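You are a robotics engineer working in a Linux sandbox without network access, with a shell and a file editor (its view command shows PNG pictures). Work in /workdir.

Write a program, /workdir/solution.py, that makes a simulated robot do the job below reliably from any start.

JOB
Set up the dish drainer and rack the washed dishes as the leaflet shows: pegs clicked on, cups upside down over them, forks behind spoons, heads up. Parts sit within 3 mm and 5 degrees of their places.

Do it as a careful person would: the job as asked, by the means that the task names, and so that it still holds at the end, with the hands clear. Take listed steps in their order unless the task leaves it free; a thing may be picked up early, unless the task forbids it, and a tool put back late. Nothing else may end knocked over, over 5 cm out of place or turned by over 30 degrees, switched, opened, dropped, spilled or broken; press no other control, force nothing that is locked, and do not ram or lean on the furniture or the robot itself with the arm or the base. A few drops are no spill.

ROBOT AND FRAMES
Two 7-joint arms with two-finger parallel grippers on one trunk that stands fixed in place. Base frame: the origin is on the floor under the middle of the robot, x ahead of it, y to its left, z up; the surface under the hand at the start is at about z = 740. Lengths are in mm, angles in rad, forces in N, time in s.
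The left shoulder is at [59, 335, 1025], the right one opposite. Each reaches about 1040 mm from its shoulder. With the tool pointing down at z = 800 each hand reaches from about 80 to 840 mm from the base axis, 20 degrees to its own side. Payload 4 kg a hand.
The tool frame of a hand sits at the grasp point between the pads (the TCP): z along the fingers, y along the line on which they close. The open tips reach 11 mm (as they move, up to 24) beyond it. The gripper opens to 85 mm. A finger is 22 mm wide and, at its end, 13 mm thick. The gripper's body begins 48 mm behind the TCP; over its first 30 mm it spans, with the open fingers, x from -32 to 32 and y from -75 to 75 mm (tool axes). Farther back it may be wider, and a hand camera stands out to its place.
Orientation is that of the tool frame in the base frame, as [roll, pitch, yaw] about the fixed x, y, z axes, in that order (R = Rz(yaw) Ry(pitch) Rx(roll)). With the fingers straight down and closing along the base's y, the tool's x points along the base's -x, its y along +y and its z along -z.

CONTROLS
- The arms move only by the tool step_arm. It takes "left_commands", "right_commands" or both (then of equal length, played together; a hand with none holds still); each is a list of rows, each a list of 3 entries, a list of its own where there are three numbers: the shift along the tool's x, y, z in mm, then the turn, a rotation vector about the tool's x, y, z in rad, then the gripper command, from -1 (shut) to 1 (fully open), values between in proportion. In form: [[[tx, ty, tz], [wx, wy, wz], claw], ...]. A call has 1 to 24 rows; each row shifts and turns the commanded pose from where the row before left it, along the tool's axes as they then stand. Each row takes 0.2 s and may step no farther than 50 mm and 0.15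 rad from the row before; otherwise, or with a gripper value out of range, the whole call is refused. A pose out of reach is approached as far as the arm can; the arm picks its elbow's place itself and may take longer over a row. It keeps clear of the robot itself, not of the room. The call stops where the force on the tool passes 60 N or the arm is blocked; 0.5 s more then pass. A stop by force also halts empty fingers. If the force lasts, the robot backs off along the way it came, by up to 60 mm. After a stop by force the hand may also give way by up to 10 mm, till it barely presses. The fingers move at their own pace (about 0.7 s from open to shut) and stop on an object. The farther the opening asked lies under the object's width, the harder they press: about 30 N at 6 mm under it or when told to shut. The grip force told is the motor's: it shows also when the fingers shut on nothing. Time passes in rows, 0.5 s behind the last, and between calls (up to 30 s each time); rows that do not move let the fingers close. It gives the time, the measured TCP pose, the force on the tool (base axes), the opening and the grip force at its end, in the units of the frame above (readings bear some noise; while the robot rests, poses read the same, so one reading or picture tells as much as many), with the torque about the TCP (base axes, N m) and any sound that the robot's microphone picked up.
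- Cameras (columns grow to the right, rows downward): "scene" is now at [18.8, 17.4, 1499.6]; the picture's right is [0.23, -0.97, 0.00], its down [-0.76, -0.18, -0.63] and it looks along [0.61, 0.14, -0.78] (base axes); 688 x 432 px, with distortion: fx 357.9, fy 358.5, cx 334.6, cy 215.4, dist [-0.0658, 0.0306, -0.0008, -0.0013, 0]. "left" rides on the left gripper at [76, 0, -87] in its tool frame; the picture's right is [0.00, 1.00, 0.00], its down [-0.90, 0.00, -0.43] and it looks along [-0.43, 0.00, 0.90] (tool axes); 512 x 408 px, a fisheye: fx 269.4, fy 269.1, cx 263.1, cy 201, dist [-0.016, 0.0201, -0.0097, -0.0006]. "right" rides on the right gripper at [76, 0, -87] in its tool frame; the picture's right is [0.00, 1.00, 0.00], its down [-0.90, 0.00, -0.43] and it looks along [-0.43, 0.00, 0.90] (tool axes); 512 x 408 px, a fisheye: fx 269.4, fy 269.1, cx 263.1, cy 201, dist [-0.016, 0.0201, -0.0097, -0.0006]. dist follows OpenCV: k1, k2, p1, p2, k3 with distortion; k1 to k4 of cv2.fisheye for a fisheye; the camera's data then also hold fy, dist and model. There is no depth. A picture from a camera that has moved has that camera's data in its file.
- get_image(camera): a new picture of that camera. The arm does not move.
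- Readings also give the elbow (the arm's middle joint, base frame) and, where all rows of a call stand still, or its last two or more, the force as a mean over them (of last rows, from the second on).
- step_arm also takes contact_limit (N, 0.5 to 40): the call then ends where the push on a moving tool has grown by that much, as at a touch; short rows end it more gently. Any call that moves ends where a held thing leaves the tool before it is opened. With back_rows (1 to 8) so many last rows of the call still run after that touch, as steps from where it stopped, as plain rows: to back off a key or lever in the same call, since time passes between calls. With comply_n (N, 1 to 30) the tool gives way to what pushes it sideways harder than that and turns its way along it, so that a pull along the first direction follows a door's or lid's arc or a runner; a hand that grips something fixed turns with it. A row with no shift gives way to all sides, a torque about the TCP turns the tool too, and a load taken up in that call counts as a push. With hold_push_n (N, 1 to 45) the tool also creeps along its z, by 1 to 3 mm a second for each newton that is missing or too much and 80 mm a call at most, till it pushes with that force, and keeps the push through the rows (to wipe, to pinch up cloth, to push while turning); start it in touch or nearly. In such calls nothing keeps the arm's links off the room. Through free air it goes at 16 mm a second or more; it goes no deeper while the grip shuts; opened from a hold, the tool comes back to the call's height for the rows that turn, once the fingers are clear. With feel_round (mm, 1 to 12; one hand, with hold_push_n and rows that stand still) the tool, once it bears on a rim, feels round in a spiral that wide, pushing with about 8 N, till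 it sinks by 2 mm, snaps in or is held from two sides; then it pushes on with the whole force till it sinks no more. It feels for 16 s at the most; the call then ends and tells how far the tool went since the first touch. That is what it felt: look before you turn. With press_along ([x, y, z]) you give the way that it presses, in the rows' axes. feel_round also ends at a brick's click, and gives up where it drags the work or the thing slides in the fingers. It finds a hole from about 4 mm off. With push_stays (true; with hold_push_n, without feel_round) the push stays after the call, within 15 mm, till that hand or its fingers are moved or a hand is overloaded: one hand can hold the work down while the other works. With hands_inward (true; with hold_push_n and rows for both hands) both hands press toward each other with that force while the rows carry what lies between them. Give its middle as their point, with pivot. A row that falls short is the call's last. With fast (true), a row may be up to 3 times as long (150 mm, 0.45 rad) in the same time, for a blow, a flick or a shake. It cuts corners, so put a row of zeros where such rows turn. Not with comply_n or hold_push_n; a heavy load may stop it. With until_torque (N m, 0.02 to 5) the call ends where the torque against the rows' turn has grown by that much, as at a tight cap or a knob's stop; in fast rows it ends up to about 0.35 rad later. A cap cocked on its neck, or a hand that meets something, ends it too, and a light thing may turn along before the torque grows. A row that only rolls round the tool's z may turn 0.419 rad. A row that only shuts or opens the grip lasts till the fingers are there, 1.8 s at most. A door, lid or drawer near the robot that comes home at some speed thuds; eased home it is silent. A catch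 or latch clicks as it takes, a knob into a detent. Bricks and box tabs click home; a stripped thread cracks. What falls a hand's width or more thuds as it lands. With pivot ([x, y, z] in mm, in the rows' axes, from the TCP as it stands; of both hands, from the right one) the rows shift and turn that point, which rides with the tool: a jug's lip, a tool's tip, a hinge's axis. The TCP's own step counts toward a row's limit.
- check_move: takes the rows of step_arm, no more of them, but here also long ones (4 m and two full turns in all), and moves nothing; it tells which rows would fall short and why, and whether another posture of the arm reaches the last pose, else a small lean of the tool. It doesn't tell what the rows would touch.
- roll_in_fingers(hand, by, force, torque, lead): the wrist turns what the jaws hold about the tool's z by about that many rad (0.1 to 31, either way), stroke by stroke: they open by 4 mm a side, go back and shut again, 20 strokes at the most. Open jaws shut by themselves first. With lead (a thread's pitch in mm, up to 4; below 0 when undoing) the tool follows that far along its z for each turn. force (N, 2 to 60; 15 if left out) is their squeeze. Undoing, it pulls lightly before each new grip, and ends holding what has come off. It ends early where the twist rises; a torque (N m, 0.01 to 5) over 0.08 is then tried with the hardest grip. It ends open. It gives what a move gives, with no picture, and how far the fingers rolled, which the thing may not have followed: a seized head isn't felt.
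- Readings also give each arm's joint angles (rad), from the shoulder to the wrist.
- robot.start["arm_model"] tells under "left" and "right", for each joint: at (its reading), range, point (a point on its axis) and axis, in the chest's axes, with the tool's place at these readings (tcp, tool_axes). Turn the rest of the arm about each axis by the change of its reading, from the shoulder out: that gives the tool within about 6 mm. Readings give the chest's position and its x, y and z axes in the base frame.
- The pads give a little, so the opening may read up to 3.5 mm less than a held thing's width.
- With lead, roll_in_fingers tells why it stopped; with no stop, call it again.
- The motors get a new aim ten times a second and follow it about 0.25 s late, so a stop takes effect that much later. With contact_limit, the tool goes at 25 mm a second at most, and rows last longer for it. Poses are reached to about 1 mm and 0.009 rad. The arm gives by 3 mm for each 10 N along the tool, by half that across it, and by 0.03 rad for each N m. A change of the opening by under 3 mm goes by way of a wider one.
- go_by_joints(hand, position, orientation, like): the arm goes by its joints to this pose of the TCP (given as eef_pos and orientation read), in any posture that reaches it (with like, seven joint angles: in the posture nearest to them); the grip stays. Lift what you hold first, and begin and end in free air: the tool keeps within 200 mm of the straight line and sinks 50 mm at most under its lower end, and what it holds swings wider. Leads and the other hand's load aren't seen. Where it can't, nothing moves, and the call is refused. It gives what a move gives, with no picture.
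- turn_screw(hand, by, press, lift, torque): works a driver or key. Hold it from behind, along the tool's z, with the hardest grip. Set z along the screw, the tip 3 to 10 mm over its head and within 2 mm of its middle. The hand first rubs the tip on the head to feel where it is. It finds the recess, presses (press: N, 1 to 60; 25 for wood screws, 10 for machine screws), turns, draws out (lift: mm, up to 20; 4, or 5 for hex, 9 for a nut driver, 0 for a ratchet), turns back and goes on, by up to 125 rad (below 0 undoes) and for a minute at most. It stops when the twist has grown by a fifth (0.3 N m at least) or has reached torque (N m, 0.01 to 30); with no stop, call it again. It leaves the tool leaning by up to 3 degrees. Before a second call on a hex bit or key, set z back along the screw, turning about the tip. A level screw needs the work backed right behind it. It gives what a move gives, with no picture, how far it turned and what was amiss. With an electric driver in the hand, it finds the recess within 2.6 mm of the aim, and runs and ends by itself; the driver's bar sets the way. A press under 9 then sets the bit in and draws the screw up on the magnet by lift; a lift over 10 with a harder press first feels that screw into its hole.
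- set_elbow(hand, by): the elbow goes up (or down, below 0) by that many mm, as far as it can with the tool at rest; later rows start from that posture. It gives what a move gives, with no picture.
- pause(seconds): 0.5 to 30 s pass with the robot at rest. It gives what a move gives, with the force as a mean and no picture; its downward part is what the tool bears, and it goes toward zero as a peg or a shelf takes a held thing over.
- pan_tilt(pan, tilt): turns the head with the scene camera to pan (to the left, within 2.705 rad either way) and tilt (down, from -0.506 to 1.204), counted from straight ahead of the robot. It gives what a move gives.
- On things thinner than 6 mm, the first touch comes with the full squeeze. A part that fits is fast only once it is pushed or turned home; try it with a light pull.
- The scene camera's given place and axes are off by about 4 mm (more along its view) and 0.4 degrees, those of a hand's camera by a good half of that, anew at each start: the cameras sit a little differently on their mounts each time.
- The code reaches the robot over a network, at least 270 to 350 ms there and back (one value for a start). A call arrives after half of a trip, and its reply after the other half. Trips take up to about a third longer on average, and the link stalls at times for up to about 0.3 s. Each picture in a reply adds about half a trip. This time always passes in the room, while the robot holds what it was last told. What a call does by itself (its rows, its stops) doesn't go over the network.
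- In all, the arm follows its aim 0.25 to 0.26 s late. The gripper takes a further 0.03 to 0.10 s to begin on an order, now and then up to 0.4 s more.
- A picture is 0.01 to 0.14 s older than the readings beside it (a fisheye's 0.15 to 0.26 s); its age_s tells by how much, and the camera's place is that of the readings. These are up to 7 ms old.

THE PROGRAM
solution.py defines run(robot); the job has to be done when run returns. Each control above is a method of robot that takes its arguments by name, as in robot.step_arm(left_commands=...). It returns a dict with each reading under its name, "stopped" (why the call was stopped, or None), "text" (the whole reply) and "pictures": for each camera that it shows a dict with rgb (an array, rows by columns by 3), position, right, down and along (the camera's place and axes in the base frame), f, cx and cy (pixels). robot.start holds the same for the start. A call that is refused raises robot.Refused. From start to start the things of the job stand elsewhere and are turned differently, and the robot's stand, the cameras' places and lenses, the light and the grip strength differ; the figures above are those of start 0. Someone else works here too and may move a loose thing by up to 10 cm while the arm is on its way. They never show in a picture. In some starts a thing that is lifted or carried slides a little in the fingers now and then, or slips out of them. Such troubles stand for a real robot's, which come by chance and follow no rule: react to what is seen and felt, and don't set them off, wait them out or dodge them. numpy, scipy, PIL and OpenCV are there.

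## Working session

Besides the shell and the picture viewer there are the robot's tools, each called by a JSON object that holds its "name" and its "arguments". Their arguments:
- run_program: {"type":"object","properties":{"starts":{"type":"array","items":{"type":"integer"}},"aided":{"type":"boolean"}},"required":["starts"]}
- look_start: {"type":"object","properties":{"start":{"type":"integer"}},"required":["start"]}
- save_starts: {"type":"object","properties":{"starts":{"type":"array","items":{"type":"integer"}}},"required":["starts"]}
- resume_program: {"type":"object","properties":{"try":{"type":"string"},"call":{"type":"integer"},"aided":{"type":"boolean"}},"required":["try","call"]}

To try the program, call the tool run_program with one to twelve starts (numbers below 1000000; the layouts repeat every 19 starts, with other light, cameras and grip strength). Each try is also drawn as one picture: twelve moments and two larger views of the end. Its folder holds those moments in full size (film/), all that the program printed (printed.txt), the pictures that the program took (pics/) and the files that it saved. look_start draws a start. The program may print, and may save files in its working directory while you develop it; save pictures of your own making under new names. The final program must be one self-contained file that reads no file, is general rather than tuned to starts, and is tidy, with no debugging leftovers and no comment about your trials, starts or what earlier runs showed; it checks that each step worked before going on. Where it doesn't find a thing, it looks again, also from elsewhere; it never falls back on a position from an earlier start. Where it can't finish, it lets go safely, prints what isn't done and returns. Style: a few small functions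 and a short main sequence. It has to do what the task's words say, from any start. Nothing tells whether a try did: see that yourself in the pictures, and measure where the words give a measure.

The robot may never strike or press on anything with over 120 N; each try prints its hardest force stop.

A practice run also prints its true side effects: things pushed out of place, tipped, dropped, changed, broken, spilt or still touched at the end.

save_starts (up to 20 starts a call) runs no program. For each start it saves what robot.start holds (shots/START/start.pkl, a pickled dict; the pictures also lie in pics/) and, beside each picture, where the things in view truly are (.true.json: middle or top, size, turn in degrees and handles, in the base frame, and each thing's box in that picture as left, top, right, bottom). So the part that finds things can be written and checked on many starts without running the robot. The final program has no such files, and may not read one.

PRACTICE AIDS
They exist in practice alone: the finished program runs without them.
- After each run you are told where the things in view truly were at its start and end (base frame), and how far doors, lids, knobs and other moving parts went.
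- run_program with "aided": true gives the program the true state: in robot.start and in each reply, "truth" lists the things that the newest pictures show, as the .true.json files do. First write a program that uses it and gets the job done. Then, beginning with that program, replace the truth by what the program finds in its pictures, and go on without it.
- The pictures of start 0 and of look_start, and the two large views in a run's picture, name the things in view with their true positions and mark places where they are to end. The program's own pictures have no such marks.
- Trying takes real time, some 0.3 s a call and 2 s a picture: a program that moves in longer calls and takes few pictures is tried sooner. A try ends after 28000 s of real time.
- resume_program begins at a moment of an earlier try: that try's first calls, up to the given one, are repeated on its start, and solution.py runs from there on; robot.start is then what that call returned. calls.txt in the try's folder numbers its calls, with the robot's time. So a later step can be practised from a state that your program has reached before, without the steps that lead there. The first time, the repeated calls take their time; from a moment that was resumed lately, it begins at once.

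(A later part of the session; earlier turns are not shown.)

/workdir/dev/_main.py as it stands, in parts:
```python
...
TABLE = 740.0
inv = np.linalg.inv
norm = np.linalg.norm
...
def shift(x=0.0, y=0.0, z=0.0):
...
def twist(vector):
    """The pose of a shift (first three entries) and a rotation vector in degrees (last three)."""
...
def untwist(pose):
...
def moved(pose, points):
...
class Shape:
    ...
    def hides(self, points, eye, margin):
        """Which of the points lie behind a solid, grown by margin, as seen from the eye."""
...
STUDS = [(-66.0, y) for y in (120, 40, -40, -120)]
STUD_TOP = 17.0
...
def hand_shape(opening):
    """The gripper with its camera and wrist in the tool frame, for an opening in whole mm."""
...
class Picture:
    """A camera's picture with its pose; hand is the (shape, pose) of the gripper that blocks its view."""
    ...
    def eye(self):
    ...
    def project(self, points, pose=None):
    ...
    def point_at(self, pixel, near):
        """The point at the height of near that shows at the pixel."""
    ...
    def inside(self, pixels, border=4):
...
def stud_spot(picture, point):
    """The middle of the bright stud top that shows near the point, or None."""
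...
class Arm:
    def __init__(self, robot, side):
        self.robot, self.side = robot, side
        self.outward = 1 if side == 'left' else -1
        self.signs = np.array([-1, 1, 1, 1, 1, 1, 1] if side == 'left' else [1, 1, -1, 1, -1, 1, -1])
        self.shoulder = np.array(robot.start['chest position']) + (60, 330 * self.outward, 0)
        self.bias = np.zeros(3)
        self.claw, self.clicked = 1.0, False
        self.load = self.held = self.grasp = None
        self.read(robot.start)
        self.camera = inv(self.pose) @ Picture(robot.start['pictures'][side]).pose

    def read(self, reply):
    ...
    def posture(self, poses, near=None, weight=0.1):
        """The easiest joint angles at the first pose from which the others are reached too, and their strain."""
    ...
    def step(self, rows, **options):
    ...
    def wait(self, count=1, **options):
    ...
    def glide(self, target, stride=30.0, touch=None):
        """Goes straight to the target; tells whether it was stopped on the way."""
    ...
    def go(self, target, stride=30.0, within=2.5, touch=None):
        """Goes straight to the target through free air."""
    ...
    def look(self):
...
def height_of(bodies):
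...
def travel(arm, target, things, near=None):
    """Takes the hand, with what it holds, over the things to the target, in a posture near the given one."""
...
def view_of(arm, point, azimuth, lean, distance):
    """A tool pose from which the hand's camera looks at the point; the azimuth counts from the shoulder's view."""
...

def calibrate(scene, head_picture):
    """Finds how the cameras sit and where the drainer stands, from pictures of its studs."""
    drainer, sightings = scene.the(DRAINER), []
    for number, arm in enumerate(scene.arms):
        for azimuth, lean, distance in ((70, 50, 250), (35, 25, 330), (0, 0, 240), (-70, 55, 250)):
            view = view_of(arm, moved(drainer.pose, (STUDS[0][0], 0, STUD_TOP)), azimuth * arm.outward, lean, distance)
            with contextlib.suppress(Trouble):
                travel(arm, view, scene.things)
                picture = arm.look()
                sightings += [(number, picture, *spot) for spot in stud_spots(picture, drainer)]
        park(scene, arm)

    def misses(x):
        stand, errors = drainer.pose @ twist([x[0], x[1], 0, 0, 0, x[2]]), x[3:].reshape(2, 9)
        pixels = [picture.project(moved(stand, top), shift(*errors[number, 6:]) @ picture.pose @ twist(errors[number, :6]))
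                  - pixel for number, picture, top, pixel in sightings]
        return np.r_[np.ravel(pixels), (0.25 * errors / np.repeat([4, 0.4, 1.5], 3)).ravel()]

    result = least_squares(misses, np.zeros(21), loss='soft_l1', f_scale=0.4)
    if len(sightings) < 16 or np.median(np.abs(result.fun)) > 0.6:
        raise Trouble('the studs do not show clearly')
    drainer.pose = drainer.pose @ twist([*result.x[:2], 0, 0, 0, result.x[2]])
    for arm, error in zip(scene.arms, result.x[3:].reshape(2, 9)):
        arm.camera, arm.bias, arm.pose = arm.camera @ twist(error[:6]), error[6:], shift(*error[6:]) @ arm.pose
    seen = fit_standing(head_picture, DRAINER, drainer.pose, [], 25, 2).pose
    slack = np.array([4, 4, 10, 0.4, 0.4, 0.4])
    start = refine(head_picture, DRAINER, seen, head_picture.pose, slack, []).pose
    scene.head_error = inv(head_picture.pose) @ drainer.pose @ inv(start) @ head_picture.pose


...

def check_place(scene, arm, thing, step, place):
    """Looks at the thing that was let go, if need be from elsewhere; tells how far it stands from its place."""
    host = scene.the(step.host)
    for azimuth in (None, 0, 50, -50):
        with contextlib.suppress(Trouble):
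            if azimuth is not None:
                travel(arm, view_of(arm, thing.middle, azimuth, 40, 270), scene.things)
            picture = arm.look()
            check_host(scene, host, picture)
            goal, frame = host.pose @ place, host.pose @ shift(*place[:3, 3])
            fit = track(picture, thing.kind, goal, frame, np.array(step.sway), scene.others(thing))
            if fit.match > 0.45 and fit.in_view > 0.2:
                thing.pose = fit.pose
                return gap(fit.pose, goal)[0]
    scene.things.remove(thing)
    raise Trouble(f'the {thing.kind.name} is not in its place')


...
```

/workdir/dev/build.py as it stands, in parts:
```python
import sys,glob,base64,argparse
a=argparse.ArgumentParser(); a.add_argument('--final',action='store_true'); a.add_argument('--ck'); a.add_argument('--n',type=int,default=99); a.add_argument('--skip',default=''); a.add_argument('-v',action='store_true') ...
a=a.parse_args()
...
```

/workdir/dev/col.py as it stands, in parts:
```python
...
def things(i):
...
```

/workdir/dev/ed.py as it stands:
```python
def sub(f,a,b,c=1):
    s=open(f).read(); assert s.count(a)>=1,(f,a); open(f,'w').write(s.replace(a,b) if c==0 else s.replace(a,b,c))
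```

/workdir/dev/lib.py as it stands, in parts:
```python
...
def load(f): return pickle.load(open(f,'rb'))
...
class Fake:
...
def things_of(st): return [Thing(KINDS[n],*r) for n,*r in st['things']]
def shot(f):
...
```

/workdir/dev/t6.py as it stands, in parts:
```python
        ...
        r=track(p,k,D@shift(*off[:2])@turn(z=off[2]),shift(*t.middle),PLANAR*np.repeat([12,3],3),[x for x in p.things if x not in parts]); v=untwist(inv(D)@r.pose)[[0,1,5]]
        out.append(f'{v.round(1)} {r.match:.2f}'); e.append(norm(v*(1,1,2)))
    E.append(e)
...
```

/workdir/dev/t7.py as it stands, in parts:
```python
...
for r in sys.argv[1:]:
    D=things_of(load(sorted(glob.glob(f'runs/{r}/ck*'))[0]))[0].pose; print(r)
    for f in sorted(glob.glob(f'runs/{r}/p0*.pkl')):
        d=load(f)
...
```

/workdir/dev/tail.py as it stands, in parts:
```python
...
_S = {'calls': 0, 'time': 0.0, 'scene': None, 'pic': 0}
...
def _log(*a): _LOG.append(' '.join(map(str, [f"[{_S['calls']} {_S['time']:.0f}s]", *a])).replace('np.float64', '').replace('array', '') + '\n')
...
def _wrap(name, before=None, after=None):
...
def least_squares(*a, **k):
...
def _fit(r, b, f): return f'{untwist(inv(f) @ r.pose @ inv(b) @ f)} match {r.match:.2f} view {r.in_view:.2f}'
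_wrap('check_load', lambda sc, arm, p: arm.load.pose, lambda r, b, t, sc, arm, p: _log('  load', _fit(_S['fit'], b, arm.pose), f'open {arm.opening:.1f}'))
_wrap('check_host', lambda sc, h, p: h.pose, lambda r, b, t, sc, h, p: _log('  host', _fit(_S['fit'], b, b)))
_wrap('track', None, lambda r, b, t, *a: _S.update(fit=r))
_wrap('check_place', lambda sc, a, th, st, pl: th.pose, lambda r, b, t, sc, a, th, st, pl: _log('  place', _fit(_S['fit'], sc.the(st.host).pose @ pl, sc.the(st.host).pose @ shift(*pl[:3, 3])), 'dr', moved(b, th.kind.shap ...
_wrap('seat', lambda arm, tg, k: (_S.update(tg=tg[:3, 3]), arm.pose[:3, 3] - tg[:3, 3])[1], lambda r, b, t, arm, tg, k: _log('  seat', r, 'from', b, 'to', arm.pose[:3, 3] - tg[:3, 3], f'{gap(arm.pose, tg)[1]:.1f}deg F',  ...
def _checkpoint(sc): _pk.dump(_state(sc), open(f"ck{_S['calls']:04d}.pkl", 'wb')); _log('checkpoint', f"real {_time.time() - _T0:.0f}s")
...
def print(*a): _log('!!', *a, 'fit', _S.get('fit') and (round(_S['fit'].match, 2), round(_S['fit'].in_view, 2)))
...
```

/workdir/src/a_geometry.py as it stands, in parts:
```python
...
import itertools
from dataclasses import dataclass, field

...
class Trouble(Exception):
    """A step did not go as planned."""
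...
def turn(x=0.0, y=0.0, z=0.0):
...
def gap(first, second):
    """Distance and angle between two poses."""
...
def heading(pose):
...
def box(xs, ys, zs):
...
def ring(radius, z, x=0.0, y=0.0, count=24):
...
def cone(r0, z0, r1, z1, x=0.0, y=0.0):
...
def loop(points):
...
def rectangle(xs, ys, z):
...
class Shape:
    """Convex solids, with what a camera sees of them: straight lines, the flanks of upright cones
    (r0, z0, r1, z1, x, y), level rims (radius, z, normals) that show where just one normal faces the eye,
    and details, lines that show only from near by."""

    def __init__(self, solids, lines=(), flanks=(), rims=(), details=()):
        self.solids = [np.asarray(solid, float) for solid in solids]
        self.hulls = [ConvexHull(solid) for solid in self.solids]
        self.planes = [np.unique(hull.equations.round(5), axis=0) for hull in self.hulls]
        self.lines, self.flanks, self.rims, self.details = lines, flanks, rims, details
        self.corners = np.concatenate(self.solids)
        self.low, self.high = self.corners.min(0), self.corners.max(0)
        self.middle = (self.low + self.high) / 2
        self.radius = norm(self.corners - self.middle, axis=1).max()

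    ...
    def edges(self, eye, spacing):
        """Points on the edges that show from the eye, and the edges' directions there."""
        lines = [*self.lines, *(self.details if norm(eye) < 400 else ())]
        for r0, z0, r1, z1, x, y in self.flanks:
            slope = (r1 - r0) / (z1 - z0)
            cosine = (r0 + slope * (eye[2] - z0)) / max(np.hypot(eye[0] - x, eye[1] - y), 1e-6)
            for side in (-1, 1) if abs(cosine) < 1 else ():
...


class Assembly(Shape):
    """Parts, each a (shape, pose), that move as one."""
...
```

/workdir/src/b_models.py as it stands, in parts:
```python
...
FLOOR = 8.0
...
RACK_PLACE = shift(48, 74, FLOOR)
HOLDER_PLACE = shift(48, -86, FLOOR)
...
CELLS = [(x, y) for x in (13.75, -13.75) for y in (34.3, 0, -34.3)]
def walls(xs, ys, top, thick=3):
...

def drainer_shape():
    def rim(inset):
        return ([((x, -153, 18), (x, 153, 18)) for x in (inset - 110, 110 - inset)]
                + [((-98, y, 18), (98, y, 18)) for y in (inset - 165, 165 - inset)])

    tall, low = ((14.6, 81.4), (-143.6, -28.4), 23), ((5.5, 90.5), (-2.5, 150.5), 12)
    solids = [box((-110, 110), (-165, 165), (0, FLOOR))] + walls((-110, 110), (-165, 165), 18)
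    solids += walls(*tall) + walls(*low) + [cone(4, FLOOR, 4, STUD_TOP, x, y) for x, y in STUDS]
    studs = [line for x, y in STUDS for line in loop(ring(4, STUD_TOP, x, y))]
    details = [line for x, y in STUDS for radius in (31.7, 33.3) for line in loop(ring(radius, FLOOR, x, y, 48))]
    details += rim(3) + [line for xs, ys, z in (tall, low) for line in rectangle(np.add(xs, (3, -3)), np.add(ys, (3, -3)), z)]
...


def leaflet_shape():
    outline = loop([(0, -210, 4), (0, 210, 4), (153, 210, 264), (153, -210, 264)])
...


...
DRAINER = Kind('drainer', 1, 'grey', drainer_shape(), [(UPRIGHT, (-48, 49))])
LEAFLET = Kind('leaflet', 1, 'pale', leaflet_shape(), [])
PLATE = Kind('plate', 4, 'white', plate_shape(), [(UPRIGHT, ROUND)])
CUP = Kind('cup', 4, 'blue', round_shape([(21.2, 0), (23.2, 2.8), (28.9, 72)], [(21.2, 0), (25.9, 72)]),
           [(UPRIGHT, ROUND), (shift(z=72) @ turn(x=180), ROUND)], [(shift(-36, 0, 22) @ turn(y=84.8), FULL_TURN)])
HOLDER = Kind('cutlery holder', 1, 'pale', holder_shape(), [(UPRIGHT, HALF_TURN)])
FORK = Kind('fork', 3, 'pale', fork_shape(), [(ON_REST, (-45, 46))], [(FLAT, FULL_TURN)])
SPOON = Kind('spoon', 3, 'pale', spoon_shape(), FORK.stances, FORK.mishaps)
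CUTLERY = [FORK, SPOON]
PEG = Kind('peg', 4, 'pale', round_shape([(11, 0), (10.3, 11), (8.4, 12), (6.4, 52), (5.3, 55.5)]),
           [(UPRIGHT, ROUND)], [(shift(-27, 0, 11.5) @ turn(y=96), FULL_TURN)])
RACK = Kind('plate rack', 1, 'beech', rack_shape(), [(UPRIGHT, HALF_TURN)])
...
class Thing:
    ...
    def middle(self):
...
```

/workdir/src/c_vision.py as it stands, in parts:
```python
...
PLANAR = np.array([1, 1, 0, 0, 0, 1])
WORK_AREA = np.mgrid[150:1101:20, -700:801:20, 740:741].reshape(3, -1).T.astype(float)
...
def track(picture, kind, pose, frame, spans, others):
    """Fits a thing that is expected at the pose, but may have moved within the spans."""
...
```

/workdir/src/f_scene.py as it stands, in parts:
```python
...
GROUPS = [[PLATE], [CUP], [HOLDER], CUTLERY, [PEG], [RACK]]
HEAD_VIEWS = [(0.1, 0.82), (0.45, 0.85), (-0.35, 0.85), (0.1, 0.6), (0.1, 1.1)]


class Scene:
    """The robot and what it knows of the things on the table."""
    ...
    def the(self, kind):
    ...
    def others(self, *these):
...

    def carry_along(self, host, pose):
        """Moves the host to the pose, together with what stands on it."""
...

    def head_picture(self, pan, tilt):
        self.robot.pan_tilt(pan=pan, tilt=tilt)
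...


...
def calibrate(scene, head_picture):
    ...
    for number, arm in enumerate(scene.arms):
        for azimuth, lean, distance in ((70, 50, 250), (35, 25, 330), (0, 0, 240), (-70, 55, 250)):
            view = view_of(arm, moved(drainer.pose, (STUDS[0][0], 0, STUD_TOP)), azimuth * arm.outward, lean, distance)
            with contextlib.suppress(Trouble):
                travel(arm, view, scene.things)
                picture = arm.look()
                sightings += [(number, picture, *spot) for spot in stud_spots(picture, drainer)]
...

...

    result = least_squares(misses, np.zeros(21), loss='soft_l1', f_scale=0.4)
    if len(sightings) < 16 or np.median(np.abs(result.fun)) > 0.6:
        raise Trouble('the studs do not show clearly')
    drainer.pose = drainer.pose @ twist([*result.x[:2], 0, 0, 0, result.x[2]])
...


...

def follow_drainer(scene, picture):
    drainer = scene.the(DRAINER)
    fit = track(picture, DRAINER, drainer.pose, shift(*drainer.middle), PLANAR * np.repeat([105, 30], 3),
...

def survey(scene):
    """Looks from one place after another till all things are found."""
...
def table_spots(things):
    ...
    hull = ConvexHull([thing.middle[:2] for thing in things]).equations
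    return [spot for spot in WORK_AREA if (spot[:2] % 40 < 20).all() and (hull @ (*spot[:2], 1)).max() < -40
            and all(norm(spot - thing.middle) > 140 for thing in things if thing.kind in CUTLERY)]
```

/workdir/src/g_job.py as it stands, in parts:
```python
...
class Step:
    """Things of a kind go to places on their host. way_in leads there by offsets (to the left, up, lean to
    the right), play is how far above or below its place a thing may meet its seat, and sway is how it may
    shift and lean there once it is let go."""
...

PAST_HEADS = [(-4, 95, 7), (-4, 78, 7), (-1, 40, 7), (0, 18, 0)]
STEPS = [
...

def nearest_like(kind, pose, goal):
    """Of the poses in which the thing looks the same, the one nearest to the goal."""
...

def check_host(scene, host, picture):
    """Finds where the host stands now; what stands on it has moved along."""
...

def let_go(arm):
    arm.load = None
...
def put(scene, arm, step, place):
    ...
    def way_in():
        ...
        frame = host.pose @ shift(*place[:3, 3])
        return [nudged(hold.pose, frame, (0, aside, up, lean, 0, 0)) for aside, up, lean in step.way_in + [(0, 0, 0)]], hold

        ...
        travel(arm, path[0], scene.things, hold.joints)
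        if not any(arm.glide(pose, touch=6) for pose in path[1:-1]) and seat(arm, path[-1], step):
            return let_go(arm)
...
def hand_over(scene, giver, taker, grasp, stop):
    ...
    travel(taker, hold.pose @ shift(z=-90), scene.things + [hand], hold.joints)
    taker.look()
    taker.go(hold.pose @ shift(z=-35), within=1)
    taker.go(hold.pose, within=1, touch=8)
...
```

```bash
cd /workdir; cat > dev/t8.py <<'E'
from lib import *
for r in sys.argv[1:]:
    ck=load(sorted(glob.glob(f'runs/{r}/ck*'))[0]); D=things_of(ck)[0].pose; print(r); S=[]
    for f in sorted(glob.glob(f'runs/{r}/p0*.pkl')):
        d=load(f)
        if not {'put','check_place','calibrate'}&set(d['where']): continue
        p=shot(f); n=int(d['side']=='right'); a=ck['arms'][n]; c='calibrate' in d['where']
        if c: p.pose=shift(*a[1])@d['tool']@a[0]
        given=Picture(p.data).pose
        if 0: print(f[-8:-4],untwist(inv(given)@p.pose).round(2))
        for x,y in STUDS:
            P=moved(D,(x,y,STUD_TOP)); s=stud_spot(p,P)
            if s is not None and norm(p.point_at(s,P)-P)<4: S.append((n,p,np.array([x,y,STUD_TOP]),s,c))
    for use,extra in ((0,0),(1,0),(0,1),(1,1)):
        def res(x,all=False):
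            st=D@twist([x[0],x[1],0,0,0,x[2]]); e=x[3:21].reshape(2,9); o=[]
            for n,p,t,s,c in S:
                if c or use or all:
                    q=p.project(moved(st,t+extra*np.array([0,x[22]*t[1]/120,x[21]])),shift(*e[n,6:])@p.pose@twist(e[n,:6]))
                    o.append(q-s)
            return np.array(o) if all else np.r_[np.ravel(o),(0.25*e/np.repeat([4,.4,1.5],3)).ravel(),x[21:]*.1]
        R=least_squares(res,np.zeros(23),loss='soft_l1',f_scale=.4); o=res(R.x,True); c=np.array([s[4] for s in S])
        print(use,extra,'cal rms %.2f other rms %.2f'%(np.sqrt((o[c]**2).mean()),np.sqrt((o[~c]**2).mean())),R.x[:3],R.x[21:],'\n   ',R.x[3:12],R.x[12:21])
E
python dev/t8.py 020_start3 020_start1 020_start8
```

```text
020_start3
0 0 cal rms 0.19 other rms 1.55 [-0.01  0.2   0.18] [0. 0.] 
    [ 0.06 -0.08 -0.01 -0.02 -0.01 -0.19 -0.01  0.01  0.04] [-0.01 -0.14  0.04 -0.03  0.   -0.19  0.01 -0.01  0.01]
1 0 cal rms 0.25 other rms 0.19 [-0.03 -0.75 -0.64] [0. 0.] 
    [ 0.01 -0.07  0.24 -0.02  0.    0.61  0.01 -0.03 -0.11] [-0.06 -0.07 -0.08 -0.01  0.03  0.63 -0.01  0.03  0.01]
0 1 cal rms 0.19 other rms 1.63 [-0.03  0.21  0.19] [-0.07  0.4 ] 
    [ 0.07 -0.12 -0.84 -0.03 -0.01 -0.19 -0.01  0.01 -0.01] [-0.01 -0.03 -0.69 -0.02  0.   -0.19  0.01 -0.01  0.03]
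1 1 cal rms 0.25 other rms 0.19 [ 0.01 -0.74 -0.63] [ 0.04 -0.18] 
    [ 0.03  0.03  0.59 -0.   -0.    0.59  0.06 -0.06  0.03] [-0.1  -0.18  0.04 -0.02  0.03  0.62 -0.06  0.06 -0.04]
020_start1
0 0 cal rms 0.16 other rms 0.44 [-0.   -0.06 -0.06] [0. 0.] 
    [-0.02 -0.    0.02 -0.    0.    0.06  0.    0.   -0.01] [ 0.01 -0.11 -0.02 -0.02 -0.    0.06 -0.   -0.    0.01]
1 0 cal rms 0.18 other rms 0.18 [-0.02  0.03  0.05] [0. 0.] 
    [ 0.19 -0.03  0.14  0.01 -0.03 -0.01 -0.03  0.01 -0.23] [-0.3   0.15  0.21  0.02  0.07 -0.09  0.03 -0.01 -0.01]
0 1 cal rms 0.16 other rms 0.38 [ 0.   -0.06 -0.06] [ 0.   -0.21] 
    [-0.02  0.01  0.45  0.    0.    0.06  0.    0.   -0.01] [-0.   -0.09  0.42 -0.02  0.    0.06 -0.   -0.    0.01]
1 1 cal rms 0.17 other rms 0.17 [0.02 0.06 0.06] [ 0.11 -0.19] 
    [ 0.22  0.07  0.5   0.02 -0.04 -0.03  0.01 -0.02 -0.03] [-0.27  0.12  0.35  0.03  0.06 -0.1  -0.01  0.02 -0.01]
020_start8
0 0 cal rms 0.19 other rms 0.33 [-0.08 -0.   -0.01] [0. 0.] 
    [ 0.03  0.02 -0.    0.   -0.01  0.02 -0.07  0.01 -0.01] [-0.38 -0.27  0.14 -0.07  0.06  0.06  0.07 -0.01  0.25]
1 0 cal rms 0.19 other rms 0.31 [-0.08  0.02  0.01] [0. 0.] 
    [ 0.14 -0.05  0.08 -0.   -0.03  0.01 -0.06  0.02 -0.05] [-0.2  -0.25  0.14 -0.07  0.02  0.03  0.06 -0.02  0.25]
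0 1 cal rms 0.18 other rms 0.60 [-0.1   0.   -0.01] [-0.29  0.52] 
    [ 0.04  0.16 -0.96  0.02 -0.01  0.01 -0.08  0.03 -0.19] [-0.42  0.19 -0.46 -0.    0.06  0.06  0.08 -0.03  0.3 ]
1 1 cal rms 0.19 other rms 0.31 [-0.08  0.02  0.01] [-0.09 -0.  ] 
    [ 0.14 -0.05  0.08 -0.   -0.03  0.01 -0.06  0.02 -0.13] [-0.2  -0.25  0.15 -0.07  0.02  0.03  0.06 -0.02  0.16]
```

```bash
cd /workdir; cat > dev/t9.py <<'E'
from lib import *
rng=np.random.default_rng(0)
arms=[Arm(Fake(0),s) for s in ('left','right')]; P0=Picture(Fake(0).start['pictures']['left'])
def info(D,view):
    az,lean,dist,dx,dy=view; H=np.zeros((21,21)); n=0
    for k,arm in enumerate(arms):
        tool=view_of(arm,moved(D,(dx,dy*arm.outward,STUD_TOP)),az*arm.outward,lean,dist)
        if arm.posture([tool])[1]>6 or height_of([(hand_shape(85),tool)])<100: return None
        cam=tool@arm.camera; T=np.array([(x,y,STUD_TOP) for x,y in STUDS])
        def f(x):
            e=x[3:].reshape(2,9)[k]; return P0.project(moved(D@twist([x[0],x[1],0,0,0,x[2]]),T),shift(*e[6:])@cam@twist(e[:6]))
        px=f(np.zeros(21)); W=moved(D,T)
        ok=P0.inside(px,30)&~hand_shape(85).hides(moved(inv(tool),W),arm.camera[:3,3],12)&(norm((W-cam[:3,3])[:,:2],axis=1)<1.1*(cam[2,3]-W[:,2]))
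        J=np.stack([(f(e*.01)-px)[ok].ravel()*100 for e in np.eye(21)],1); H+=J.T@J/.25**2; n+=ok.sum()
    return H,n
prior=np.diag(np.r_[[1e-4]*3,np.tile(1/np.repeat([3,.3,1.],3)**2,2)])
def score(H):
    C=inv(H+prior); v=C[0,0]+C[1,1]+C[2,2]*(np.radians(1)*130)**2
    for k in (3,12):
        for p in ((0,40,110),(100,0,200),(-100,0,200),(0,-100,200)):
            G=np.zeros((3,21)); G[:,k:k+3]=np.eye(3); G[:,k+3:k+6]=np.radians(np.cross(np.eye(3),p)).T; G[:,k+6:k+9]=np.eye(3)*0
            v+=np.trace(G@C@G.T)/8
        v+=np.trace(C[k+6:k+9,k+6:k+9])/4
    return np.sqrt(v),np.sqrt(np.diag(C))[[0,1,2,3,4,5,6,7,8,9,10,11]]
Ds=[shift(730,60,TABLE),shift(520,130,TABLE)]
old=[(70,50,250,-66,0),(35,25,330,-66,0),(0,0,240,-66,0),(-70,55,250,-66,0)]
for D in Ds:
    r=[info(D,v) for v in old]; print([x and x[1] for x in r],score(sum(x[0] for x in r if x)))
c=[]
for _ in range(700):
    v=(int(rng.choice([-70,-35,0,35,70])),int(rng.choice([0,15,25,40,55])),int(rng.choice([230,260,300,340])),int(rng.choice([-166,-116,-66,-16,34])),int(rng.choice([-100,-50,0,50,100])))
    r=[info(D,v) for D in Ds]
    if all(r) and min(x[1] for x in r)>=6: c.append((v,r))
print(len(c))
for N in (4,5):
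    cur=list(rng.choice(len(c),N))
    val=lambda s: sum(score(sum(c[i][1][d][0] for i in s))[0] for d in (0,1))/2
    for _ in range(3):
        for j in range(N): cur[j]=min(range(len(c)),key=lambda i: val(cur[:j]+[i]+cur[j+1:]))
    print([c[i][0] for i in cur],val(cur),[[x[1] for x in c[i][1]] for i in cur],score(sum(c[i][1][0][0] for i in cur))[1])
E
time python dev/t9.py
```

```text
[np.int64(6), np.int64(6), np.int64(7), np.int64(4)] (np.float64(1.3678708341796297), array([0.71, 0.73, 0.11, 0.51, 0.57, 0.35, 0.12, 0.11, 0.12, 0.71, 0.71, 0.22]))
[np.int64(6), np.int64(6), np.int64(6), np.int64(5)] (np.float64(1.4641495773270694), array([0.71, 0.75, 0.2 , 0.54, 0.6 , 0.38, 0.13, 0.12, 0.2 , 0.71, 0.71, 0.22]))
258
[(70, 55, 260, -66, 0), (-70, 0, 230, -66, 0), (-70, 40, 340, -16, 50), (70, 0, 300, -166, -100)] 1.3088410440856668 [[np.int64(6), np.int64(6)], [np.int64(6), np.int64(6)], [np.int64(8), np.int64(8)], [np.int64(6), np.int64(8)]] [0.71 0.71 0.06 0.34 0.44 0.27 0.09 0.07 0.07 0.71 0.71 0.23]
[(70, 55, 300, -16, -50), (-70, 40, 230, -66, 50), (-70, 0, 340, -66, 0), (70, 0, 230, -66, -100), (35, 0, 230, -166, 100)] 1.27609754413646 [[np.int64(7), np.int64(7)], [np.int64(8), np.int64(8)], [np.int64(8), np.int64(8)], [np.int64(7), np.int64(8)], [np.int64(6), np.int64(7)]] [0.71 0.71 0.05 0.31 0.34 0.2  0.07 0.06 0.05 0.71 0.71 0.17]
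real	0m27.323s
user	0m27.363s
sys	0m0.153s
```

```bash
cd /workdir; sed -i "s/^sel=\[f for i,f in enumerate(sel).*/sel=[f for f in sel if 'start3' not in f and not ('019' in f[:9] and int(f[-8:-4])>470)]; sel=[f for i,f in enumerate(sel) if '020' in f[:9] or i%2==0]/; s/        out.append(f'{v.round(1)} {r.match:.2f}'); e.append(norm(v\*(1,1,2)))/        out.append(f'{v.round(1)} {r.match:.2f}'); e.append(norm(v*(1,1,2)) if r.in_view>.1 else 0)/" dev/t6.py; for m in "an anb" "ant ans" "antb a"; do for k in $m; do python dev/t6.py $k & done; wait; done
```

```text
an 25 mean [0.19 0.58 0.64 0.55] p90 [0.13 1.32 0.95 0.92] max [2.07 2.08 2.08 2.07]
anb 25 mean [0.19 0.71 0.67 0.56] p90 [0.15 1.45 0.94 0.92] max [2.07 2.89 2.08 2.07]
ant 25 mean [0.3  0.62 0.7  0.57] p90 [0.81 1.36 1.19 1.07] max [2.83 2.83 2.83 2.07]
ans 25 mean [0.18 0.49 0.61 0.53] p90 [0.14 0.97 0.88 0.92] max [2.04 2.06 2.05 2.03]
antb 25 mean [0.31 0.75 0.72 0.59] p90 [0.83 1.82 1.18 1.07] max [2.83 2.89 2.83 2.07]
a 25 mean [0.16 0.56 0.67 0.52] p90 [0.15 1.09 1.02 0.92] max [1.91 1.89 1.89 1.91]
```

```bash
cd /workdir; cat > /tmp/e.py <<'E'
import sys; sys.path.insert(0,'dev')
from ed import sub
A='src/a_geometry.py'; B='src/b_models.py'; C='src/c_vision.py'; F='src/f_scene.py'; G='src/g_job.py'
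sub(A,'''    (r0, z0, r1, z1, x, y), level rims (radius, z, normals) that show where just one normal faces the eye,
    and details, lines that show only from near by."""

    def __init__(self, solids, lines=(), flanks=(), rims=(), details=()):''','''    (r0, z0, r1, z1, x, y), and level rims (radius, z, normals) that show where just one normal faces the eye."""

    def __init__(self, solids, lines=(), flanks=(), rims=()):''')
sub(A,"self.lines, self.flanks, self.rims, self.details = lines, flanks, rims, details","self.lines, self.flanks, self.rims = lines, flanks, rims")
sub(A,"lines = [*self.lines, *(self.details if norm(eye) < 400 else ())]","lines = list(self.lines)")
s=open(B).read(); i=s.index('def drainer_shape'); j=s.index('def leaflet_shape')
open(B,'w').write(s[:i]+'''def drainer_shape():
    tall, low = ((14.6, 81.4), (-143.6, -28.4), 23), ((5.5, 90.5), (-2.5, 150.5), 12)
    solids = [box((-110, 110), (-165, 165), (0, FLOOR))] + walls((-110, 110), (-165, 165), 18)
    solids += walls(*tall) + walls(*low) + [cone(4, FLOOR, 4, STUD_TOP, x, y) for x, y in STUDS]
    rim = [((x, -153, 18), (x, 153, 18)) for x in (-110, 110)] + [((-98, y, 18), (98, y, 18)) for y in (-165, 165)]
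    studs = [line for x, y in STUDS for line in loop(ring(4, STUD_TOP, x, y))]
    return Shape(solids, rim + studs + rectangle(*tall))


'''+s[j:])
s=open(F).read(); i=s.index('    def carry_along'); j=s.index('    def head_picture')
open(F,'w').write(s[:i]+s[j:])
sub(F,'''        for azimuth, lean, distance in ((70, 50, 250), (35, 25, 330), (0, 0, 240), (-70, 55, 250)):
            view = view_of(arm, moved(drainer.pose, (STUDS[0][0], 0, STUD_TOP)), azimuth * arm.outward, lean, distance)
            with contextlib.suppress(Trouble):
                travel(arm, view, scene.things)
''','''        for x, y, azimuth, lean, distance in STUD_VIEWS:
            point = moved(drainer.pose, (x, y * arm.outward, STUD_TOP))
            with contextlib.suppress(Trouble):
                travel(arm, view_of(arm, point, azimuth * arm.outward, lean, distance), scene.things)
''')
sub(F,'''(0.1, 0.6), (0.1, 1.1)]
''','''(0.1, 0.6), (0.1, 1.1)]
STUD_VIEWS = [(-16, -50, 70, 55, 300), (-66, -100, 70, 0, 230), (-166, 100, 35, 0, 230), (-66, 0, -70, 0, 340),
              (-66, 50, -70, 40, 230)]
''')
sub(F,'''    result = least_squares(misses, np.zeros(21), loss='soft_l1', f_scale=0.4)
''','''    result = least_squares(misses, np.zeros(21), loss='soft_l1', f_scale=0.4)
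    result = least_squares(misses, result.x, loss='cauchy', f_scale=0.6)
''')
s=open(F).read(); i=s.index('def follow_drainer'); j=s.index('def survey')
open(F,'w').write(s[:i]+'''def follow_drainer(scene, picture, reach, angle):
    """Fits the drainer together with what stands firmly on it; where that fit holds, all on it moves along."""
    drainer = scene.the(DRAINER)
    riders = [thing for thing in scene.things if thing.placed and thing.kind is not LEAFLET]
    firm = [thing for thing in riders if thing.kind not in (PLATE, FORK, SPOON)]
    whole = replace(DRAINER, shape=Assembly([(thing.kind.shape, inv(drainer.pose) @ thing.pose) for thing in firm]))
    spans = PLANAR * np.repeat([reach, angle], 3)
    fit = track(picture, whole, drainer.pose, shift(*drainer.middle), spans, scene.others(*firm))
    if fit.match > 0.5 and fit.in_view > 0.08 and gap(fit.pose, drainer.pose)[0] > (0 if picture.hand else 6):
        motion = fit.pose @ inv(drainer.pose)
        for thing in riders:
            thing.pose = motion @ thing.pose
    return fit.match > 0.5 or fit.in_view < 0.08


'''+s[j:])
sub(F,"follow_drainer(scene, picture)\n","follow_drainer(scene, picture, 105, 30)\n")
sub(A,"import dataclass, field","import dataclass, field, replace")
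sub(F,'''    return [spot for spot in WORK_AREA if (spot[:2] % 40 < 20).all() and (hull @ (*spot[:2], 1)).max() < -40
            and all(norm(spot - thing.middle) > 140 for thing in things if thing.kind in CUTLERY)]''','''    spots = [spot for spot in WORK_AREA if (spot[:2] % 40 < 20).all() and (hull @ (*spot[:2], 1)).max() < -15]
    return [spot for spot in spots + [np.r_[thing.middle[:2], TABLE] for thing in things]
            if all(norm(spot - thing.middle) > 140 for thing in things if thing.kind in CUTLERY)]''')
s=open(G).read(); i=s.index('def check_host'); j=s.index('def let_go')
open(G,'w').write(s[:i]+'''def check_drainer(scene, picture):
    if not follow_drainer(scene, picture, 12, 3):
        raise Trouble('the drainer is not where it was')


def seat(arm, above, target, step):
    """Lowers the thing till it stands, and tells whether it is home. On the rim of a frame it tries
    round about; a peg is pressed till it clicks."""
    for x, y in ROUND_ABOUT if step.kind in (RACK, HOLDER) else ROUND_ABOUT[:1]:
        arm.go(shift(x, y) @ above, within=0.6)
        arm.clicked = False
        arm.glide(shift(x, y, -step.play) @ target, touch=4)
        if step.kind is PEG and arm.pose[2, 3] < target[2, 3] + 12:
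            arm.wait(3, hold_push_n=20, feel_round=4, press_along=(-arm.pose[2, :3]).tolist())
        if arm.pose[2, 3] < target[2, 3] + step.play:
            return arm.clicked or step.kind is not PEG
    return False


'''+s[j:])
sub(G,"check_host(scene, host, picture)","check_drainer(scene, picture)",0)
sub(G,"seat(arm, path[-1], step)","seat(arm, *path[-2:], step)")
sub(G,"(0, aside, up, lean, 0, 0)) for aside, up, lean in step.way_in + [(0, 0, 0)]], hold","(*offset, 0, 0)) for offset in step.way_in + [(0, 0, 0, 0)]], hold")
s=open(G).read(); i=s.index('PAST_HEADS ='); j=s.index('def nearest_like')
open(G,'w').write(s[:i]+'''def straight_down(*heights):
    return [(0, 0, height, 0) for height in heights]


PAST_HEADS = [(-100, -4, 105, 7), (0, -4, 95, 7), (0, -4, 78, 7), (0, -1, 40, 7), (0, 0, 18, 0)]
STEPS = [
    Step(RACK, DRAINER, [RACK_PLACE], straight_down(25, 8), 2.5, (5, 5, 0, 0, 0, 3)),
    Step(HOLDER, DRAINER, [HOLDER_PLACE], straight_down(35, 19), 4, (5, 5, 0, 0, 0, 3)),
    Step(PEG, DRAINER, [shift(x, y, FLOOR) for x, y in STUDS], straight_down(30, 13), 3, (2, 2, 0, 0, 0, 0)),
    Step(PLATE, RACK, [shift(0, y + 12, 72) @ turn(x=90) for y in (48, 16, -16, -48)],
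         [(0, 4, 110, 0), (0, 4, 72, 0), (0, 4, 46, 0), (0, 0, 34, 0)], 14, (3, 5, 0, 6, 0, 0)),
    Step(FORK, HOLDER, [shift(x, y, 3) for x, y in CELLS[:3]], PAST_HEADS, 10, (0, 0, 0, 10, 9, 0)),
    Step(SPOON, HOLDER, [shift(x, y, 3) for x, y in CELLS[3:]], PAST_HEADS, 10, (0, 0, 0, 10, 9, 0)),
    Step(CUP, DRAINER, [shift(x, y, FLOOR + 72) @ turn(x=180) for x, y in STUDS[::-1]], straight_down(75, 8),
         6, (12, 12, 0, 0, 0, 0)),
]
ROUND_ABOUT = sorted(itertools.product((0, -1.7, 1.7), repeat=2), key=norm)


'''+s[j:])
sub(G,"way_in leads there by offsets (to the left, up, lean to\n    the right)","way_in leads there by offsets (to the back, to the left,\n    up, lean to the right)")
sub(G,"    taker.look()\n","")
T='dev/tail.py'
sub(T,"_wrap('check_host', lambda sc, h, p: h.pose, lambda r, b, t, sc, h, p: _log('  host', _fit(_S['fit'], b, b)))","_wrap('follow_drainer', lambda sc, *a: sc.things[0].pose, lambda r, b, t, sc, *a: _log('  host', _fit(_S['fit'], b, b), 'now', sc.things[0].pose[:2, 3], round(heading(sc.things[0].pose), 2), f'{t:.0f}s'))")
sub(T,"_wrap('seat', lambda arm, tg, k: (_S.update(tg=tg[:3, 3]), arm.pose[:3, 3] - tg[:3, 3])[1], lambda r, b, t, arm, tg, k: _log('  seat', r, 'from', b,","_wrap('seat', lambda arm, ab, tg, k: (_S.update(tg=tg[:3, 3]), _S['calls'])[1], lambda r, b, t, arm, ab, tg, k: _log('  seat', r, 'calls', _S['calls'] - b,")
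E
python /tmp/e.py; grep -n "check_host\|carry_along\|seat\|follow_dr" dev/dry.py dev/t3.py; cat dev/dry.py | head -90
```

```text
dev/dry.py:45:    for n in 'inspect check_host'.split(): setattr(M,n,lambda *a:None)
dev/dry.py:56:    M.seat=st
"""Kinematic dry run: python dev/dry.py 0 1 2 ..."""
from lib import *
import _main as M, traceback, os
V=os.environ.get('V')
def layout(i):
    f=f'out/layout{i}.pkl'
    if os.path.exists(f): return [Thing(KINDS[n],p,pl) for n,p,pl in load(f)]
    T=[]; st=load(f'shots/{i}/start.pkl'); cut=[]
    for t in truth(i):
        x,y,z=t['centre']; n=t['name']; b=shift(x,y,TABLE)
        if n=='dish drainer': T.insert(0,Thing(DRAINER,b@turn(z=(t['yaw']+180)%180-90),True))
        elif n=='plate rack': T.append(Thing(RACK,b@turn(z=t['yaw']+90)))
        elif n=='cutlery holder': T.append(Thing(HOLDER,b@turn(z=t['yaw']+90)))
        elif n=='small plate': T.append(Thing(PLATE,b))
        elif n=='juice cup': T.append(Thing(CUP,b@CUP.stances[t['tilt']>90][0]))
        elif n in('fork','spoon'): cut.append(Thing(KINDS[n],b@turn(z=t['yaw']-90)@ON_REST))
    cut.sort(key=lambda t:-t.middle[1])
    if len(cut)==5: cut.append(Thing(SPOON,shift(*cut[4].middle-cut[3].middle)@cut[4].pose))
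    T+=cut; p=Picture(st['pictures']['scene'])
    T.append(Thing(LEAFLET,find_leaflet(p,T[0]).pose,True))
    find_things(p,[[PEG]],T)
    pickle.dump([(t.kind.name,t.pose,t.placed) for t in T],open(f,'wb')); return T
class Sim:
    class Refused(Exception): pass
    def __init__(s,i):
        s.start=load(f'shots/{i}/start.pkl'); s.r={k:v for k,v in s.start.items() if k!='pictures'}; s.r.update(stopped=None,text='snap'); s.t=0; s.low=99
    def set(s,a,pose,j):
        s.r[a.side+'_eef_pos']=pose[:3,3]; s.r[a.side+'_orientation']=Rotation.from_matrix(pose[:3,:3]).as_euler('xyz'); s.r[a.side+'_joint angles']=j
    def step_arm(s,**k):
        a=s.sc.arms['right_commands' in k]; pose=a.pose; j=a.joints
        for t,w,c in k[a.side+'_commands']:
            s.t+=.2
            if any(t) or any(w):
                new=pose@twist([*t,*np.degrees(w)]); J,_=a.postures(new)
                ok=((J>JOINT_LOW-[1,0,1,0,1,0,1])&(J<JOINT_HIGH+[1,0,1,0,1,0,1])).all(1)
                d=np.where(ok,np.abs((J-j+np.pi)%(2*np.pi)-np.pi).sum(1),99)
                if d.min()>2.5: print('   fell short',a.side,new[:3,3],d.min(),j); break
                pose,j=new,J[d.argmin()]
        s.set(a,pose,j); s.r[a.side+'_opening']=(c+1)*42.5 if c>-1 else s.width; s.t+=1; return dict(s.r)
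    def go_by_joints(s,hand,position,orientation,like):
        a=s.sc.arms[hand=='right']; pose=shift(*position); pose[:3,:3]=Rotation.from_euler('xyz',orientation).as_matrix()
        s.t+=np.abs(np.array(like)-a.joints).max()/.3+1; s.set(a,pose,np.array(like)); return dict(s.r)
def patch():
    M.Arm.look=lambda s:None
    for n in 'inspect check_host'.split(): setattr(M,n,lambda *a:None)
    def cl(sc,arm,p):
        if arm.load.kind is PLATE and not getattr(arm.load,'tilted',0):
            side=np.sign(arm.held[1,2]); f=shift(z=18); arm.held=f@turn(x=11*side)@inv(f)@arm.held; arm.load.tilted=1; arm.load.pose=arm.pose@arm.held
    M.check_load=cl
    def cp(sc,a,t,st,pl): t.pose=sc.the(st.host).pose@pl; return 0
    M.check_place=cp
    co=M.close_on
    def c2(arm,t,g): arm.robot.width=g.width; t.tilted=0; co(arm,t,g)
    M.close_on=c2
    def st(arm,t,step): arm.go(t); return True
    M.seat=st
    pf=M.plan_for
    def p2(*a):
        r=pf(*a); gs=grasps_of(r.thing.kind); LOG.append(f"{r.thing.kind.name[-4:]}:{r.arm.side[0]}{gs.index(r.grasp)}{'>%d'%gs.index(r.taker[1]) if r.taker else '+' if r.stop is not None else ''}={r.cost:.0f}"); return r
    M.plan_for=p2
LOG=[]
def dry(i):
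    sim=Sim(i); sc=sim.sc=Scene(sim); sc.things=layout(i); sc.spots=table_spots(sc.things); t0=time.time(); LOG.clear(); fails=[]
    park(sc,*sc.arms)
    for step in STEPS:
        for place in step.places:
            loose=[t for t in sc.loose() if t.kind is step.kind]
            if not loose: sc.things.append(Thing(step.kind,sc.the(step.host).pose@place,True)); continue
            if os.environ.get('K') and step.kind.name not in os.environ['K'].split(','): loose[0].pose,loose[0].placed=sc.the(step.host).pose@place,True; continue
            try:
                for _ in range(3):
                    if M.deliver(sc,step,place,3): break
                else: raise Trouble('stopovers')
            except Trouble as e:
                fails.append(f"{step.kind.name}[{[p is place for p in step.places].index(True)}] {e} in {[f.name for f in traceback.extract_tb(e.__traceback__)[2:]]}")
                pickle.dump(dict(things=[(t.kind.name,t.pose,t.placed) for t in sc.things],arms=[(a.pose,a.joints,a.opening,a.load and sc.things.index(a.load),a.held) for a in sc.arms]),open(f'out/fail{i}_{len(fails)}.pkl','wb'))
                t=next((a.load for a in sc.arms if a.load),loose[0])
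                for a in sc.arms:
                    a.load=None; pose=hand_pose((200,560*a.outward,TABLE+340),45*a.outward,0); sim.set(a,pose,a.posture([pose],weight=0)[0]); a.read(sim.r)
                t.pose,t.placed=sc.the(step.host).pose@place,True
    print(f'== {i} tray {sc.things[0].middle[:2].round()} {heading(sc.things[0].pose):.0f} sim {sim.t:.0f}s real {time.time()-t0:.0f}s', ' '.join(LOG) if V else '', *['\n     FAIL '+f for f in fails],flush=True)
if __name__=='__main__':
    patch()
    for i in sys.argv[1:]: dry(int(i))
```

```bash
cd /workdir; sed -i "s/'inspect check_host'/'inspect check_drainer'/; s/def st(arm,t,step)/def st(arm,ab,t,step)/" dev/dry.py; (V=1 K=fork,spoon python dev/dry.py 7 & V=1 K=fork,spoon python dev/dry.py 8; wait); python dev/build.py
```

```text
== 7 tray [491.  30.] -2 sim 247s real 37s fork:r2=5 fork:r2=5 fork:r2=6 poon:r2=4 poon:r2=5 poon:r2=6 
     FAIL fork[2] out of the right arm's reach in ['put', 'travel'] 
     FAIL spoon[2] out of the right arm's reach in ['put', 'travel']
== 8 tray [734.  60.] -0 sim 297s real 41s fork:r2=4 fork:r2=3 fork:r2=3 poon:r2=3 poon:r2=3 poon:r2=3
```

```bash
cd /workdir; cat > /tmp/e.py <<'E'
import sys; sys.path.insert(0,'dev')
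from ed import sub
G='src/g_job.py'
sub(G,'''def straight_down(*heights):
    return [(0, 0, height, 0) for height in heights]


PAST_HEADS = [(-100, -4, 105, 7), (0, -4, 95, 7), (0, -4, 78, 7), (0, -1, 40, 7), (0, 0, 18, 0)]
''','''def offset(up, left=0, back=0, roll=0, pitch=0):
    return np.array([back, left, up, roll, pitch, 0])


PAST_HEADS = [offset(105, -4, -100, 7, 25), offset(95, -4, roll=7), offset(78, -4, roll=7), offset(40, -1, roll=7), offset(18)]
''')
sub(G,"straight_down(25, 8)","[offset(25), offset(8)]")
sub(G,"straight_down(35, 19)","[offset(35), offset(19)]")
sub(G,"straight_down(30, 13)","[offset(30), offset(13)]")
sub(G,"straight_down(75, 8)","[offset(75), offset(8)]")
sub(G,"[(0, 4, 110, 0), (0, 4, 72, 0), (0, 4, 46, 0), (0, 0, 34, 0)]","[offset(110, 4), offset(72, 4), offset(46, 4), offset(34)]")
sub(G,"(*offset, 0, 0)) for offset in step.way_in + [(0, 0, 0, 0)]], hold","vector) for vector in step.way_in + [offset(0)]], hold")
sub(G,"way_in leads there by offsets (to the back, to the left,\n    up, lean to the right), play is","way_in leads there by offsets,\n    play is")
E
python /tmp/e.py;  (V=1 K=fork,spoon python dev/dry.py 7 & V=1 K=fork,spoon python dev/dry.py 8; wait); python dev/build.py
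```

```text
== 7 tray [491.  30.] -2 sim 291s real 33s fork:r2=5 fork:r2=5 fork:r2=6 poon:r2=4 poon:r2=5 poon:r2=6
== 8 tray [734.  60.] -0 sim 290s real 34s fork:r2=4 fork:r2=3 fork:r2=3 poon:r2=3 poon:r2=3 poon:r2=3
```

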